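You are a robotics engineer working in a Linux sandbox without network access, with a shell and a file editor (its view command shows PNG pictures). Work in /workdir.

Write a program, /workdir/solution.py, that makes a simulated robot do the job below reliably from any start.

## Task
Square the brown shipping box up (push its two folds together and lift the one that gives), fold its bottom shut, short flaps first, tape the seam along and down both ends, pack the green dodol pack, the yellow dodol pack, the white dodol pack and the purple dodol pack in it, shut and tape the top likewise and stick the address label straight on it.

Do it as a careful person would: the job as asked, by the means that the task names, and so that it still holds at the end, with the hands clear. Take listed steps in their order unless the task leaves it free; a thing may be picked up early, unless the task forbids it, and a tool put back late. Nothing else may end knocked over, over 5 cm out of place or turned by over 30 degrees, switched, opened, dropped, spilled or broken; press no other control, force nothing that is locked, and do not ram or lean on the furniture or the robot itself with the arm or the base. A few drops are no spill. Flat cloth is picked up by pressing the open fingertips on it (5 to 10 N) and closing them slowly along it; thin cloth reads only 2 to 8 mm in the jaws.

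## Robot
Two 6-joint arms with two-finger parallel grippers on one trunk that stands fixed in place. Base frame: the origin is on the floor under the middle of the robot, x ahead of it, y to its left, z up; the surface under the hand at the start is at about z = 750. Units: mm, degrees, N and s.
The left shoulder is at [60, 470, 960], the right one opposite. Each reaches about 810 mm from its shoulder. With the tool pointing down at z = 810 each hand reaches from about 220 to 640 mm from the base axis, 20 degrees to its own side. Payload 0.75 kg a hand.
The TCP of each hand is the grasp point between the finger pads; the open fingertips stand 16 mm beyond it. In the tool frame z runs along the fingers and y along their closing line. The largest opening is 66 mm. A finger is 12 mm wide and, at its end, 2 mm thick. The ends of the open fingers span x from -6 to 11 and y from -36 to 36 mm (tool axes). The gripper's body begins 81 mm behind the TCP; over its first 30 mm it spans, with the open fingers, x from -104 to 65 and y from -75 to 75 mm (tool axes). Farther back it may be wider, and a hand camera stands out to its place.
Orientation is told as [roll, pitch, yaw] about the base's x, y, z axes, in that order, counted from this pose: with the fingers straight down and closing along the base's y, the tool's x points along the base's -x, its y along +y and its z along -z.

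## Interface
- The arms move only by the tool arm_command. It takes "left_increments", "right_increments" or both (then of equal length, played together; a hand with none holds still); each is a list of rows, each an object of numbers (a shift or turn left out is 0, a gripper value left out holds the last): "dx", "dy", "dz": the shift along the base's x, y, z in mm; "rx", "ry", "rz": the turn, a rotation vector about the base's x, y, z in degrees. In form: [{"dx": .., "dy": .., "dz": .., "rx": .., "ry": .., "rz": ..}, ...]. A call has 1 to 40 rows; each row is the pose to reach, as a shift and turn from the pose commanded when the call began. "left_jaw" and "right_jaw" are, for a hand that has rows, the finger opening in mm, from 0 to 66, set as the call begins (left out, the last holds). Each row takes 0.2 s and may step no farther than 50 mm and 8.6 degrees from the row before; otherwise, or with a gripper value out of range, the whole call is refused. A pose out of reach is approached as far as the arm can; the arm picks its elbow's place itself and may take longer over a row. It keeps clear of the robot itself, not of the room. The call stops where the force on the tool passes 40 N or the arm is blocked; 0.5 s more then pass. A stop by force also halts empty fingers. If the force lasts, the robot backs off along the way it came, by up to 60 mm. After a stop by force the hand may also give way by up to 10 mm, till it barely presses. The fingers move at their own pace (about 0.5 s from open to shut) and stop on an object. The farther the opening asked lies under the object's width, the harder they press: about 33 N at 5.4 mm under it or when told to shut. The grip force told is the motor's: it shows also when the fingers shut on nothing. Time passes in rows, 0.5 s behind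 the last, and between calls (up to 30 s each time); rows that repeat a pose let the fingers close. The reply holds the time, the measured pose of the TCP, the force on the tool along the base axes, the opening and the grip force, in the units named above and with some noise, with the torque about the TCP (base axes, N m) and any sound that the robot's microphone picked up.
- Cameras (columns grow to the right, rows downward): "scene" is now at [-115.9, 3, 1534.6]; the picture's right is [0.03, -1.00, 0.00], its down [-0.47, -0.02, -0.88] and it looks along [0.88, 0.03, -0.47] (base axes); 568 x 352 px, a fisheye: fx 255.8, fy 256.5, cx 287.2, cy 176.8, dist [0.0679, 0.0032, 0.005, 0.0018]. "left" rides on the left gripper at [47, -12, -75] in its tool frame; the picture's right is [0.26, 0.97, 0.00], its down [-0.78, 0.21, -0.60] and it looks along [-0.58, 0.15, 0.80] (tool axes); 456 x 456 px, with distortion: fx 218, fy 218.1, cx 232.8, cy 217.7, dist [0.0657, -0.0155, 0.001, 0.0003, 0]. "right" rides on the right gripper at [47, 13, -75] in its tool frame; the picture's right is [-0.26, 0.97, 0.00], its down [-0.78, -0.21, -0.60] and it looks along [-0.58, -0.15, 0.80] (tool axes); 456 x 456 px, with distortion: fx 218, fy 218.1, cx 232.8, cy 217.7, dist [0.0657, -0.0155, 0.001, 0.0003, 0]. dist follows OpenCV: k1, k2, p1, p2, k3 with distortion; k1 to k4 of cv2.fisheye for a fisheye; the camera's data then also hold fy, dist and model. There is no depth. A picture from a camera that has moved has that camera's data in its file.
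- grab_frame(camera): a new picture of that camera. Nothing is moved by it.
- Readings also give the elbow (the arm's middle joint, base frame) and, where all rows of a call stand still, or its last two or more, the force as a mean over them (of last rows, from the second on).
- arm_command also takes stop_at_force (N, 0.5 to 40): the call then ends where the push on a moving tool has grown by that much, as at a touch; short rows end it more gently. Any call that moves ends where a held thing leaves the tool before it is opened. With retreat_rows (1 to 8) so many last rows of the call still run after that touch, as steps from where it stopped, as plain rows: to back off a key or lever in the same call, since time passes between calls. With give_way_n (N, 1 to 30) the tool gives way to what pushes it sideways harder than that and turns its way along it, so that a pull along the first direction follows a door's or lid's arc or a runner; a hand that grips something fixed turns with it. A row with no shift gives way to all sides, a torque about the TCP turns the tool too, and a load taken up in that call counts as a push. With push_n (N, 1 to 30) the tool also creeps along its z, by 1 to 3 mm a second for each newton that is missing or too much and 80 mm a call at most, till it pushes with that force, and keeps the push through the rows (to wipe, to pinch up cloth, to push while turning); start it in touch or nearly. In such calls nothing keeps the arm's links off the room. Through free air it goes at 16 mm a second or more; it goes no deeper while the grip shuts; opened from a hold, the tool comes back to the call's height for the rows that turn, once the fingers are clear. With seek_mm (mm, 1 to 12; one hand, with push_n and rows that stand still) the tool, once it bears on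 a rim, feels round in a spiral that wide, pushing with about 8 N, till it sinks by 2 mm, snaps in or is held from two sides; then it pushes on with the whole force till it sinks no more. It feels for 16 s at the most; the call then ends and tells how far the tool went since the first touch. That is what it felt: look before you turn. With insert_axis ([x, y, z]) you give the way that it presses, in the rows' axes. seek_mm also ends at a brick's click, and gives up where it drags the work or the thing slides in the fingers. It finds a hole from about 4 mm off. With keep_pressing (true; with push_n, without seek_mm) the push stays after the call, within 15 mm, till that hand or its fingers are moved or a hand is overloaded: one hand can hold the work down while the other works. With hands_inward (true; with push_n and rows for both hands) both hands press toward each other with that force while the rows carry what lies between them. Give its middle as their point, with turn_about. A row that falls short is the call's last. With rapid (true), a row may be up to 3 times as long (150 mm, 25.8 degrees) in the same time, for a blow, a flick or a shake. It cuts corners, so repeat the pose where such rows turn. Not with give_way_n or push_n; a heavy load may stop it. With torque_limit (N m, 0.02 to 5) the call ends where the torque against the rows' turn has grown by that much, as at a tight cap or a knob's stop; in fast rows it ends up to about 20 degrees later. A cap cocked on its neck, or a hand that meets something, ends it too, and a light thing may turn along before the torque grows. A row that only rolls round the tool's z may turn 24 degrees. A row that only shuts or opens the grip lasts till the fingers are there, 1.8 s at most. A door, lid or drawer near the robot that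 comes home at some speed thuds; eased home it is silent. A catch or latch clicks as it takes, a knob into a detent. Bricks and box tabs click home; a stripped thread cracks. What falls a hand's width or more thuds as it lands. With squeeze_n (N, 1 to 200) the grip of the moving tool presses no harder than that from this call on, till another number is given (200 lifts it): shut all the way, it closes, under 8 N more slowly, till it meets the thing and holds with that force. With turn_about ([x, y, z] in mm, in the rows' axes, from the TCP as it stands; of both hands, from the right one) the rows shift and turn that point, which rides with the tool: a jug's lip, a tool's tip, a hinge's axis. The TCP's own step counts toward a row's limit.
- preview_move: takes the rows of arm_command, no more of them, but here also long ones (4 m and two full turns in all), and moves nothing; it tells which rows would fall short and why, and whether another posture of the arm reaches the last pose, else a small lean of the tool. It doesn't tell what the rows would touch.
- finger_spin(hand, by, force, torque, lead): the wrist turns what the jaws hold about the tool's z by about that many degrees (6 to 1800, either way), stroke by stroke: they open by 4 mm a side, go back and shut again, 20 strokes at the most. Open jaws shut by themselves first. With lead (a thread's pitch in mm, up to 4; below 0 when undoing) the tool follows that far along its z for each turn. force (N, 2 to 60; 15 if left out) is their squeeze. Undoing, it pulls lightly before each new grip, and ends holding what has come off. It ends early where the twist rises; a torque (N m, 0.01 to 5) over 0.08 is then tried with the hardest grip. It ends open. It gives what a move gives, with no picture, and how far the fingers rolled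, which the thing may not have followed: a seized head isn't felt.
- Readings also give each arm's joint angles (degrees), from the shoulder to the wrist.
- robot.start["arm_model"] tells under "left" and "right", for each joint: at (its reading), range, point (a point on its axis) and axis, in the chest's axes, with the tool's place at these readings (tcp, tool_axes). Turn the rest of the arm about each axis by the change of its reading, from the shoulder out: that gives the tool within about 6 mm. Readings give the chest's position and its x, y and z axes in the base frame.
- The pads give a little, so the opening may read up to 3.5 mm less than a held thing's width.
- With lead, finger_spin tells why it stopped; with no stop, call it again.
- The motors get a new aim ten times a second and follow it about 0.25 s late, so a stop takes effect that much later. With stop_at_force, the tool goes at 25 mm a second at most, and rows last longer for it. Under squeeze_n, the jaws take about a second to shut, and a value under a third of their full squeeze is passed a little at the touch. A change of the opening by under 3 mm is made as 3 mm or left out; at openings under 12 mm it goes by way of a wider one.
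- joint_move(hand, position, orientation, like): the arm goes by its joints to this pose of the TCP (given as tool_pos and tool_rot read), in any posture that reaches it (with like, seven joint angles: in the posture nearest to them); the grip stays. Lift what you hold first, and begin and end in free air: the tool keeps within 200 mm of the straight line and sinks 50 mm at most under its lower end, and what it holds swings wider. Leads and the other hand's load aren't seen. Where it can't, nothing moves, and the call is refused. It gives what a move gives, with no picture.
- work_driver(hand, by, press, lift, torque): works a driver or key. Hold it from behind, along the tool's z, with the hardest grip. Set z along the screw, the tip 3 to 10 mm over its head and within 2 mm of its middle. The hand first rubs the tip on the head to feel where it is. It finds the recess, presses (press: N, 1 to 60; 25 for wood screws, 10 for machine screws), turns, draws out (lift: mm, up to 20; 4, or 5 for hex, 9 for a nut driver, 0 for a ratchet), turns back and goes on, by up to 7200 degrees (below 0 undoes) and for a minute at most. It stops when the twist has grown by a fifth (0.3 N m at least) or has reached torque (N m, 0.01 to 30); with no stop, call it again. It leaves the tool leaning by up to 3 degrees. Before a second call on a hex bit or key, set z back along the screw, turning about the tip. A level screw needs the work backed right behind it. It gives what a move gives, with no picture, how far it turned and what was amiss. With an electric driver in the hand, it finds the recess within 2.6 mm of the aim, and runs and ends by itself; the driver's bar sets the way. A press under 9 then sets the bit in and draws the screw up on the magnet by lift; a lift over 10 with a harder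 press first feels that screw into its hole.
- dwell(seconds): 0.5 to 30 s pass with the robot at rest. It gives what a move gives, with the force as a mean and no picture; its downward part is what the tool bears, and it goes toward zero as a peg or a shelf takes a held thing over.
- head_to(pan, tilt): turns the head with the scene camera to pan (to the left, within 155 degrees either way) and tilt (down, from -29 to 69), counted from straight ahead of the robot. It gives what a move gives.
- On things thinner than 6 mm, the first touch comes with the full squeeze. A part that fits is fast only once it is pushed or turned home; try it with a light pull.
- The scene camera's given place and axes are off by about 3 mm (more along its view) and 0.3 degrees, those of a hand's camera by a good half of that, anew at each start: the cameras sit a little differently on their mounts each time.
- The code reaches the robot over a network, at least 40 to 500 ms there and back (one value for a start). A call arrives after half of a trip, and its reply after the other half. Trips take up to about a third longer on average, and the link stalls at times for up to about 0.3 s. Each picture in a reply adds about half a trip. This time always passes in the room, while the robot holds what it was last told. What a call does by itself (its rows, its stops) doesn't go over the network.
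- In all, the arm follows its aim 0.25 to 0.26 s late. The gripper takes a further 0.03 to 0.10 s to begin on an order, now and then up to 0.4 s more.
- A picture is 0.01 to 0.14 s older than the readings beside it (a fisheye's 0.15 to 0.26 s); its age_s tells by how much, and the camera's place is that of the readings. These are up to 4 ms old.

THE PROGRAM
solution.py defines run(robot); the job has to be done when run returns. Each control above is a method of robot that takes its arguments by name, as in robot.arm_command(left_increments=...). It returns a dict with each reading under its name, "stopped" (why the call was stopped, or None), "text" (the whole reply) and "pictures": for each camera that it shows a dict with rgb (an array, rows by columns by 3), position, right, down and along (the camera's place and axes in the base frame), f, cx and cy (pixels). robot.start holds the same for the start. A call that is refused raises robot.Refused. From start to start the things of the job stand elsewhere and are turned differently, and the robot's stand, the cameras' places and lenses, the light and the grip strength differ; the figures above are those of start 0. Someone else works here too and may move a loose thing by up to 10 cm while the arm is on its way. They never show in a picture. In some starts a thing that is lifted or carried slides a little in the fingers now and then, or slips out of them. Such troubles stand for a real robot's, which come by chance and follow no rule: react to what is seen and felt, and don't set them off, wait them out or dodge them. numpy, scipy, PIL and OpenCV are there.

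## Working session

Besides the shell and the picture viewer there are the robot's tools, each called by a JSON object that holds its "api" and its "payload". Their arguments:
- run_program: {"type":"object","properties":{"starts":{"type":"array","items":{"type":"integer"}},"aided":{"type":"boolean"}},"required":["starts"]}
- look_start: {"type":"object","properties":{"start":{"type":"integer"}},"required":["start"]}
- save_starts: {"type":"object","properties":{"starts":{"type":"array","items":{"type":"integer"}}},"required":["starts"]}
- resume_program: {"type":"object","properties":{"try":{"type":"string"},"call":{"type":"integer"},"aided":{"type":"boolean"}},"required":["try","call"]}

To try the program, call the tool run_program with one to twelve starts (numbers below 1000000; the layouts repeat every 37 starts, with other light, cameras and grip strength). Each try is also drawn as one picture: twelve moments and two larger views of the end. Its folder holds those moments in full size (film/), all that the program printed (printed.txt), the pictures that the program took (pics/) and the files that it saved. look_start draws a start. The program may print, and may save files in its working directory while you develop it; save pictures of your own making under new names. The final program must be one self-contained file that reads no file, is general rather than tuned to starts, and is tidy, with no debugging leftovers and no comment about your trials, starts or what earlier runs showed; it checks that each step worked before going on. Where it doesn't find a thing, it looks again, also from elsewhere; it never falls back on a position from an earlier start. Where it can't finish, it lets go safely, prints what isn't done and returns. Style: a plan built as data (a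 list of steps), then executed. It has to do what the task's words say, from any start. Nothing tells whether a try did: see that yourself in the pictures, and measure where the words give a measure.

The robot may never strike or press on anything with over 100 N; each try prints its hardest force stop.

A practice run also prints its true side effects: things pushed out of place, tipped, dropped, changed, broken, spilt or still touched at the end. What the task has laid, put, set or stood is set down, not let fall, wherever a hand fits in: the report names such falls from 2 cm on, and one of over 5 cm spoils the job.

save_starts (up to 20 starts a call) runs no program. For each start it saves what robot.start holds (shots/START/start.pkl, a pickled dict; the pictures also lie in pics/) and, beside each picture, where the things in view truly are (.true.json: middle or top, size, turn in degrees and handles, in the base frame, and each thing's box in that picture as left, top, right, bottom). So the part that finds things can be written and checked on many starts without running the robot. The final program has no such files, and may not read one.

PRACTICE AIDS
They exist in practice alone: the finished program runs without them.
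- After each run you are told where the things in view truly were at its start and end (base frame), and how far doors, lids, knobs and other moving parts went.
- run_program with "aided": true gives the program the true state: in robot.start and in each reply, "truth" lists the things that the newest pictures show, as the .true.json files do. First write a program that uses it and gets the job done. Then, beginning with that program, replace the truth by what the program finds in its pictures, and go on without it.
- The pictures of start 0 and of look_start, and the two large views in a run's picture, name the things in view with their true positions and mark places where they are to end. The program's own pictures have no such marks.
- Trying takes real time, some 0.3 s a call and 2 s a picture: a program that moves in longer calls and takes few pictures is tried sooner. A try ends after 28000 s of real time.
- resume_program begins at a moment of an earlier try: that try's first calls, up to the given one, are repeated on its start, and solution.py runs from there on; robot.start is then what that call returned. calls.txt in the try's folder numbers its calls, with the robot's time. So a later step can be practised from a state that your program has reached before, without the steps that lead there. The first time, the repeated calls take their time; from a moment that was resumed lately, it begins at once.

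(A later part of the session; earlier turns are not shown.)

```bash
cd /workdir && ls && ls prog exp && cat mk.sh && wc -l prog/*.py
```

```text
__pycache__
dev.py
dry.py
exp
mk.sh
mont.py
old
pics
prog
runs
shots
solution.py
src
start0
v
exp:
cal.py
cal2.py
colours.py
e1.py
e10.py
e11.py
e12.py
e13.py
e14.py
e15.py
e16.py
e17.py
e18.py
e19.py
e2.py
e20.py
e21.py
e22.py
e23.py
e24.py
e25.py
e26.py
e27.py
e28.py
e29.py
e3.py
e30.py
e31.py
e32.py
e33.py
e34.py
e35.py
e36.py
e37.py
e38.py
e39.py
e4.py
e40.py
e41.py
e42.py
e43.py
e44.py
e45.py
e46.py
e47.py
e5.py
e6.py
e7.py
e8.py
e9.py
find1.py
fit_lag.py
layouts.py
s1.py
s2.py

prog:
00_head.py
10_geometry.py
20_shapes.py
30_arms.py
40_view.py
50_world.py
95_debug.py
#!/bin/bash
# usage: mk.sh files...  -> solution.py
cat "$@" > /workdir/solution.py && python3 -m py_compile /workdir/solution.py && echo built
   16 prog/00_head.py
  216 prog/10_geometry.py
  186 prog/20_shapes.py
  228 prog/30_arms.py
  270 prog/40_view.py
  172 prog/50_world.py
   93 prog/95_debug.py
 1181 total
```

```bash
cd /workdir && cat prog/00_head.py prog/10_geometry.py prog/20_shapes.py
```

```text
"""Squares a flat shipping box up, shuts and tapes its bottom, packs it, shuts and tapes its top and labels it."""

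import itertools
import math

import cv2
import numpy as np
from scipy.ndimage import map_coordinates
from scipy.optimize import least_squares
from scipy.spatial.transform import Rotation


class Failed(Exception):
    """A step did not work."""


# ---------------------------------------------------------------- geometry (mm, degrees)

X, Y, UP = np.eye(3)
SIDE = {"left": 1.0, "right": -1.0}
OTHER = {"left": "right", "right": "left"}


def vec(*v):
    return np.array(v, float)


def norm(v):
    return math.sqrt(np.dot(v, v))


def unit(v):
    return np.asarray(v, float) / norm(v)


def sin(degrees):
    return math.sin(math.radians(degrees))


def cos(degrees):
    return math.cos(math.radians(degrees))


def atan(y, x):
    return math.degrees(math.atan2(y, x))


def acos(x):
    return math.degrees(math.acos(max(-1.0, min(1.0, x))))


def wrap(degrees, period=360.0):
    return (degrees + period / 2) % period - period / 2


def cross(a, b):
    return vec(a[1] * b[2] - a[2] * b[1], a[2] * b[0] - a[0] * b[2], a[0] * b[1] - a[1] * b[0])


def from_rotvec(v):
    return cv2.Rodrigues(np.radians(np.asarray(v, float)))[0]


def rotvec(R):
    return np.degrees(cv2.Rodrigues(np.ascontiguousarray(R))[0].ravel())


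def rot(axis, degrees):
    return from_rotvec(unit(axis) * degrees)


def pose(R=None, p=None):
    T = np.eye(4)
    if R is not None:
        T[:3, :3] = R
    if p is not None:
        T[:3, 3] = p
    return T


def level(x, y, z, yaw):
    return pose(rot(UP, yaw), (x, y, z))


def small_move(p):
    """The pose of three turns and three shifts."""
    return pose(from_rotvec(p[:3]), p[3:6])


def yaw_of(T):
    return atan(T[1, 0], T[0, 0])


def inv(T):
    return pose(T[:3, :3].T, -T[:3, :3].T @ T[:3, 3])


def apply(T, points):
    return np.asarray(points, float) @ T[:3, :3].T + T[:3, 3]


def shifted(T, d):
    return pose(T[:3, :3], T[:3, 3] + d)


def raised(T, height):
    return shifted(T, UP * height)


def backed(T, distance):
    return shifted(T, -distance * T[:3, 2])


def blend(A, B, t):
    R = from_rotvec(t * rotvec(B[:3, :3] @ A[:3, :3].T)) @ A[:3, :3]
    return pose(R, A[:3, 3] + t * (B[:3, 3] - A[:3, 3]))


def gap(A, B):
    """Distance and angle between two poses."""
    return norm(A[:3, 3] - B[:3, 3]), acos(((A[:3, :3] * B[:3, :3]).sum() - 1) / 2)


def lean(bearing, tilt):
    """The direction that leans from straight down toward a bearing."""
    return vec(cos(bearing) * sin(tilt), sin(bearing) * sin(tilt), -cos(tilt))


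def tool_axes(along, closing):
    """Axes of a tool whose fingers point `along` and close as nearly as can be along `closing`."""
    z = unit(along)
    y = unit(closing - z * np.dot(closing, z))
    return np.column_stack([cross(y, z), y, z])


def touching(R, point, part):
    """The tool pose with axes R that has its point `part` on `point`."""
    return pose(R, point - R @ np.asarray(part, float))


# ---------------------------------------------------------------- arm kinematics

UPPER_ARM, UPPER_ARM_BEND, FOREARM, HAND_LENGTH = 305.9, 11.31, 300.0, 199.8
JOINT_LOW = vec(-175, -104, 22, -175, -105, -175)
JOINT_HIGH = vec(175, 70, 178, 175, 126, 175)
SHOULDER = {hand: vec(60, 470 * s, 960) for hand, s in SIDE.items()}
TOOL_DOWN = np.diag([-1.0, 1.0, -1.0])


def turn_zy(a, b):
    """A turn about z, then one about the turned y."""
    ca, sa, cb, sb = cos(a), sin(a), cos(b), sin(b)
    return np.array([[ca * cb, -sa, ca * sb], [sa * cb, ca, sa * sb], [-sb, 0, cb]])


def forward(hand, q):
    """Tool pose, elbow and wrist for six joint angles."""
    s = -SIDE[hand]
    elbow = SHOULDER[hand] + turn_zy(s * q[0], q[1] + UPPER_ARM_BEND)[:, 2] * UPPER_ARM
    R = turn_zy(s * q[0], q[1] + q[2])
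    wrist = elbow + R[:, 2] * FOREARM
    R = R @ turn_zy(s * q[3], q[4]) @ turn_zy(s * q[5], 0)
    return pose(R, wrist + R[:, 2] * HAND_LENGTH), elbow, wrist


def postures(hand, T):
    """Both wrist postures for a tool pose, within the joints' ranges or not; none if it is too far."""
    s = -SIDE[hand]
    w = T[:3, 3] - T[:3, 2] * HAND_LENGTH - SHOULDER[hand]
    d = norm(w)
    if not 60 < d < UPPER_ARM + FOREARM:
        return []
    swing = atan(w[1], w[0])
    q1 = acos(w[2] / d) - acos((UPPER_ARM ** 2 + d * d - FOREARM ** 2) / (2 * UPPER_ARM * d)) - UPPER_ARM_BEND
    q2 = 180 - acos((UPPER_ARM ** 2 + FOREARM ** 2 - d * d) / (2 * UPPER_ARM * FOREARM)) + UPPER_ARM_BEND
    M = turn_zy(swing, q1 + q2).T @ T[:3, :3]
    a, b, c = atan(M[1, 2], M[0, 2]), acos(M[2, 2]), atan(M[2, 1], -M[2, 0])
    return [vec(s * swing, q1, q2, s * a, b, s * c),
            vec(s * swing, q1, q2, s * wrap(a + 180), -b, s * wrap(c + 180))]


def nearest_posture(hand, T, like):
    return min(postures(hand, T), key=lambda q: np.abs(wrap(q - like))[3:].sum(), default=None)


def joint_margin(q):
    return float(min((q - JOINT_LOW).min(), (JOINT_HIGH - q).min()))


def follow(hand, poses, q, margin=1.5):
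    """Joint angles along closely spaced poses from the posture q on; None where the arm cannot follow."""
    path = []
    for T in poses:
        last, q = q, nearest_posture(hand, T, q)
        if q is None or joint_margin(q) < margin or np.abs(q - last).max() > 45:
            return None
        path.append(q)
    return path


def pushing(place):
    """A place on a path is a pose, or a pose and the force to push with there."""
    return place if isinstance(place, tuple) else (place, np.zeros(3))


def spaced(starts, paths, step, turn):
    """The paths of one or two hands cut into rows of pose and push that keep in step with each other."""
    rows, at = {h: [] for h in paths}, {h: pushing(place) for h, place in starts.items()}
    for i in range(max(map(len, paths.values()))):
        to = {h: pushing(p[min(i, len(p) - 1)]) for h, p in paths.items()}
        n = math.ceil(max(max(*np.divide(gap(at[h][0], to[h][0]), (step, turn)), norm(at[h][1] - to[h][1]) / 3, 1)
                          for h in paths))
        for h in paths:
            rows[h] += [(blend(at[h][0], to[h][0], k / n), at[h][1] + k / n * (to[h][1] - at[h][1]))
                        for k in range(1, n + 1)]
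        at = to
    return rows


def along(path, step=30.0, turn=7.0):
    """Closely spaced poses of one path."""
    poses = [pushing(place)[0] for place in path]
    return [T for T, _ in spaced({0: poses[0]}, {0: poses}, step, turn)[0]]


def courses(hand, path, margin=3.0):
    """The ways in which the joints can take the tool along a path."""
    poses = along(path)
    found = (follow(hand, poses, q, margin) for q in postures(hand, poses[0]))
    return [course for course in found if course]


# ---------------------------------------------------------------- shapes of the things and of the robot

class Solids:
    """Blocks and cylinders (round about their own z), each with middle, axes, half sizes and colour."""

    def __init__(self, middles, axes, sizes, colours, rounds=None):
        self.middles, self.axes = np.reshape(middles, (-1, 3)), np.reshape(axes, (-1, 3, 3))
        self.sizes, self.colours = np.reshape(sizes, (-1, 3)), list(colours)
        self.rounds = np.zeros(len(self.colours), bool) if rounds is None else np.array(rounds, bool)

    def __add__(self, other):
        return Solids(np.r_[self.middles, other.middles], np.r_[self.axes, other.axes], np.r_[self.sizes, other.sizes],
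                      self.colours + other.colours, np.r_[self.rounds, other.rounds])

    def __getitem__(self, index):
        return Solids(self.middles[index], self.axes[index], self.sizes[index], np.array(self.colours)[index],
                      self.rounds[index])

    def at(self, T):
        return Solids(apply(T, self.middles), T[:3, :3] @ self.axes, self.sizes, self.colours, self.rounds)

    def grown(self, by):
        return Solids(self.middles, self.axes, self.sizes + by, self.colours, self.rounds)

    def place(self, index, local):
        """Points given as fractions of the half sizes of the solids `index`."""
        return self.middles[index] + np.einsum("nij,nj->ni", self.axes[index], local * self.sizes[index])

    def points(self, pitch=16.0):
        """Points all over the surfaces."""
        index, local = [], []
        for i, size in enumerate(self.sizes):
            grid = np.array(list(itertools.product(*(np.linspace(-1, 1, math.ceil(2 * s / pitch) + 1) for s in size))))
            grid = grid[np.abs(grid).max(1) == 1]
            if self.rounds[i]:
                grid[:, :2] /= np.maximum(np.hypot(grid[:, 0], grid[:, 1]), 1)[:, None]
            index += [i] * len(grid)
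            local.append(grid)
        return self.place(index, np.concatenate(local))

    def distance(self, points):
        """From each point to the nearest solid; below zero inside."""
        local = np.abs((points - self.middles[:, None]) @ self.axes)
        local[self.rounds, :, 0] = np.hypot(local[self.rounds, :, 0], local[self.rounds, :, 1])
        local[self.rounds, :, 1] = 0
        d = local - self.sizes[:, None]
        return (np.sqrt((np.maximum(d, 0) ** 2).sum(-1)) + np.minimum(d.max(-1), 0)).min(0, initial=np.inf)

    def clearance(self, points, enough=60.0):
        """The least distance of any of the points, counted up to `enough`."""
        low, high = points.min(0) - enough, points.max(0) + enough
        extent = np.einsum("pij,pj->pi", np.abs(self.axes), self.sizes)
        near = ((self.middles + extent > low) & (self.middles - extent < high)).all(1)
        return min(enough, self[near].distance(points).min()) if near.any() else enough

    def hits(self, origin, rays):
        """How far each ray goes till it meets each solid (rays by solids); infinite where it misses."""
        o = ((origin - self.middles)[:, None] @ self.axes)
        d = rays @ self.axes
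        d[np.abs(d) < 1e-9] = 1e-9
        a, b = (-self.sizes[:, None] - o) / d, (self.sizes[:, None] - o) / d
        near, far = np.minimum(a, b).max(-1), np.maximum(a, b).min(-1)
        for i in np.flatnonzero(self.rounds):
            slope, half = (d[i, :, :2] ** 2).sum(1), d[i, :, :2] @ o[i, 0, :2]
            root = half ** 2 - slope * (o[i, 0, :2] @ o[i, 0, :2] - self.sizes[i, 0] ** 2)
            near[i] = np.where(root > 0, np.maximum(near[i], (-half - np.sqrt(np.abs(root))) / slope), np.inf)
            far[i] = np.minimum(far[i], (-half + np.sqrt(np.abs(root))) / slope)
        return np.where((near <= far) & (near > 0), near, np.inf).T


def block(colour, low, high):
    return Solids(np.add(low, high) / 2, np.eye(3), np.subtract(high, low) / 2, [colour])


def cylinder(colour, x, y, radius, low, high):
    return Solids((x, y, (low + high) / 2), np.eye(3), (radius, radius, (high - low) / 2), [colour], [True])


def link(start, end, radius):
    axes = tool_axes(end - start, cross(end - start, vec(0.01, 0.02, 1)))
    return Solids((start + end) / 2, axes, (radius, radius, norm(end - start) / 2 + radius / 2), ["robot"], [True])


NOTHING = Solids([], [], [], [])
BENCH_Z = 750.0
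BENCH = block("bench", (220, -1500, 700), (1200, 900, BENCH_Z))
ROOM = BENCH + block("wall", (760, -1500, 700), (1200, 900, 1600)) + block("robot", (-300, -620, 700), (165, 620, 840))

# The hand, in the tool's frame. Its fingers taper to a thin tip.
TIP = vec(3.5, 0, 16)
HAND_BODY = (block("robot", (-30, -75, -105), (15, 75, -75)) + block("robot", (30, -34, -97), (65, 34, -68))
             + block("robot", (-104, -25, -140), (-40, 25, -90)) + block("robot", (-40, -35, -215), (35, 35, -105)))
HAND_BODY_POINTS = HAND_BODY.points()
FINGER_LEVELS = (16, 8, 0, -10, -20, -30, -42, -55, -68)
CAMERA_IN_TOOL = {hand: pose(tool_axes(vec(-0.58, 0.15 * s, 0.8), vec(-0.78, 0.21 * s, -0.6)), (47, -12.5 * s, -75))
                  for hand, s in SIDE.items()}


def finger_section(z):
    """Least x, greatest x and thickness of a finger at this z of the tool."""
    return (np.interp(-z, (-16, 52), (-4, -32)), np.interp(-z, (-16, 52), (11, 31)),
            np.interp(-z, (-16, 30, 55), (2, 20, 25)))


def hand_points(opening):
    fingers = [(x, s * (opening / 2 + y), z) for z in FINGER_LEVELS for low, high, thick in [finger_section(z)]
               for x in np.linspace(low, high, 2 if z > 0 else 4) for y in (0, thick) for s in (-1, 1)]
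    return np.r_[fingers, HAND_BODY_POINTS]


def hand_solids(opening):
    solids = HAND_BODY
    for outer, inner in zip(FINGER_LEVELS, FINGER_LEVELS[1:]):
        low, high, thick = finger_section(inner)
        solids = (solids + block("robot", (low, opening / 2, inner), (high, opening / 2 + thick, outer))
                  + block("robot", (low, -opening / 2 - thick, inner), (high, -opening / 2, outer)))
    return solids


# The box: four walls and eight flaps. Walls 0 and 2 are the long ones.
LENGTH, WIDTH, BOARD, FLAP, SLOT = 220.0, 160.0, 3.5, 81.0, 3.0
HALF_HEIGHT = vec(48, 44, 48, 44)
BOTTOM, TOP = 0, 1
LONG, SHORT = [0, 2], [1, 3]


def box_solids(square, flaps):
    """The box in its own frame: x along the long walls, z toward the top.

    `square` is 90 when it is squared up; flaps[end][wall] is 0 for a flap in line with its wall, 90 for a shut one.
    """
    across, outward = vec(-cos(square), sin(square), 0), vec(sin(square), cos(square), 0)
    normal = np.array([-Y, -outward, Y, outward])
    middle = np.array([-across * WIDTH, -X * LENGTH, across * WIDTH, X * LENGTH]) / 2 + normal * BOARD / 2
    lengthwise, up = np.array([X, across, X, across]), np.tile(UP, (4, 1))
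    half, thin = vec(LENGTH, WIDTH, LENGTH, WIDTH) / 2, np.full(4, BOARD / 2)
    middles, axes, sizes = [middle], [np.stack([lengthwise, up, normal], -1)], [np.c_[half, HALF_HEIGHT, thin]]
    for end, sign in ((BOTTOM, -1), (TOP, 1)):
        t = np.radians(flaps[end])[:, None]
        out = sign * up * np.cos(t) - normal * np.sin(t)
        middles.append(middle + sign * up * HALF_HEIGHT[:, None] + out * FLAP / 2)
        axes.append(np.stack([lengthwise, out, normal * np.cos(t) + sign * up * np.sin(t)], -1))
        sizes.append(np.c_[half - SLOT, np.full(4, FLAP / 2), thin])
    return Solids(np.concatenate(middles), np.concatenate(axes), np.concatenate(sizes), ["card"] * 12)


class Box:
    """The box's stance ("lying", "bottom up" or "upright"), its place on the bench and how it is folded."""

    def __init__(self, stance, place, square=90.0, flaps=np.zeros((2, 4))):
        self.stance, self.place, self.square, self.flaps = stance, place, square, np.array(flaps, float)

    def but(self, **changes):
        return Box(**dict(vars(self), **changes))

    @property
    def frame(self):
        """Its own frame in that of its place, whose x runs along the long walls."""
        if self.stance == "lying":
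            return pose(np.column_stack([-X, UP, Y]), UP * (BOARD + WIDTH / 2 * sin(self.square)))
        if self.stance == "bottom up":
            return pose(rot(X, 180), UP * (HALF_HEIGHT[0] + FLAP))
        return pose(None, UP * (HALF_HEIGHT[0] + BOARD))

    def shape(self):
        return box_solids(self.square, self.flaps).at(self.frame)

    def solids(self):
        return self.shape().at(self.place)


# A pack, the feeder and the gun have their frames on the bench under their middles; x is along the long side of a
# pack, into the feeder from its label's side, and toward the gun's roller.
PACK_SIZE = vec(85, 48, 36)
PACK_COLOURS = ("green", "yellow", "white", "purple")
FEEDER = block("slate", (-59, -60, 0), (59, 60, 74.5))
LABEL = block("white", (-45, -30, -0.2), (45, 30, 0.2))
LABEL_ON_FEEDER = pose(None, (-37, 0, 75))
GUN = (cylinder("red", 35.5, 8, 36, 5, 55) + cylinder("tape", 35.5, 8, 54.5, 5, 53)
       + block("red", (-153, -28.8, 11), (-22, -7.2, 47)) + cylinder("black", 141, -50, 11, 4, 55)
       + block("steel", (-38, -38, 0), (130, 0, 3)) + block("steel", (85, -38, 0), (130, -22, 53)))
ROLLER = vec(141, -50, 29)
SHAPES = {colour: block(colour, PACK_SIZE * (-0.5, -0.5, 0), PACK_SIZE * (0.5, 0.5, 1)) for colour in PACK_COLOURS}
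SHAPES.update(feeder=FEEDER + LABEL.at(LABEL_ON_FEEDER), gun=GUN)
```

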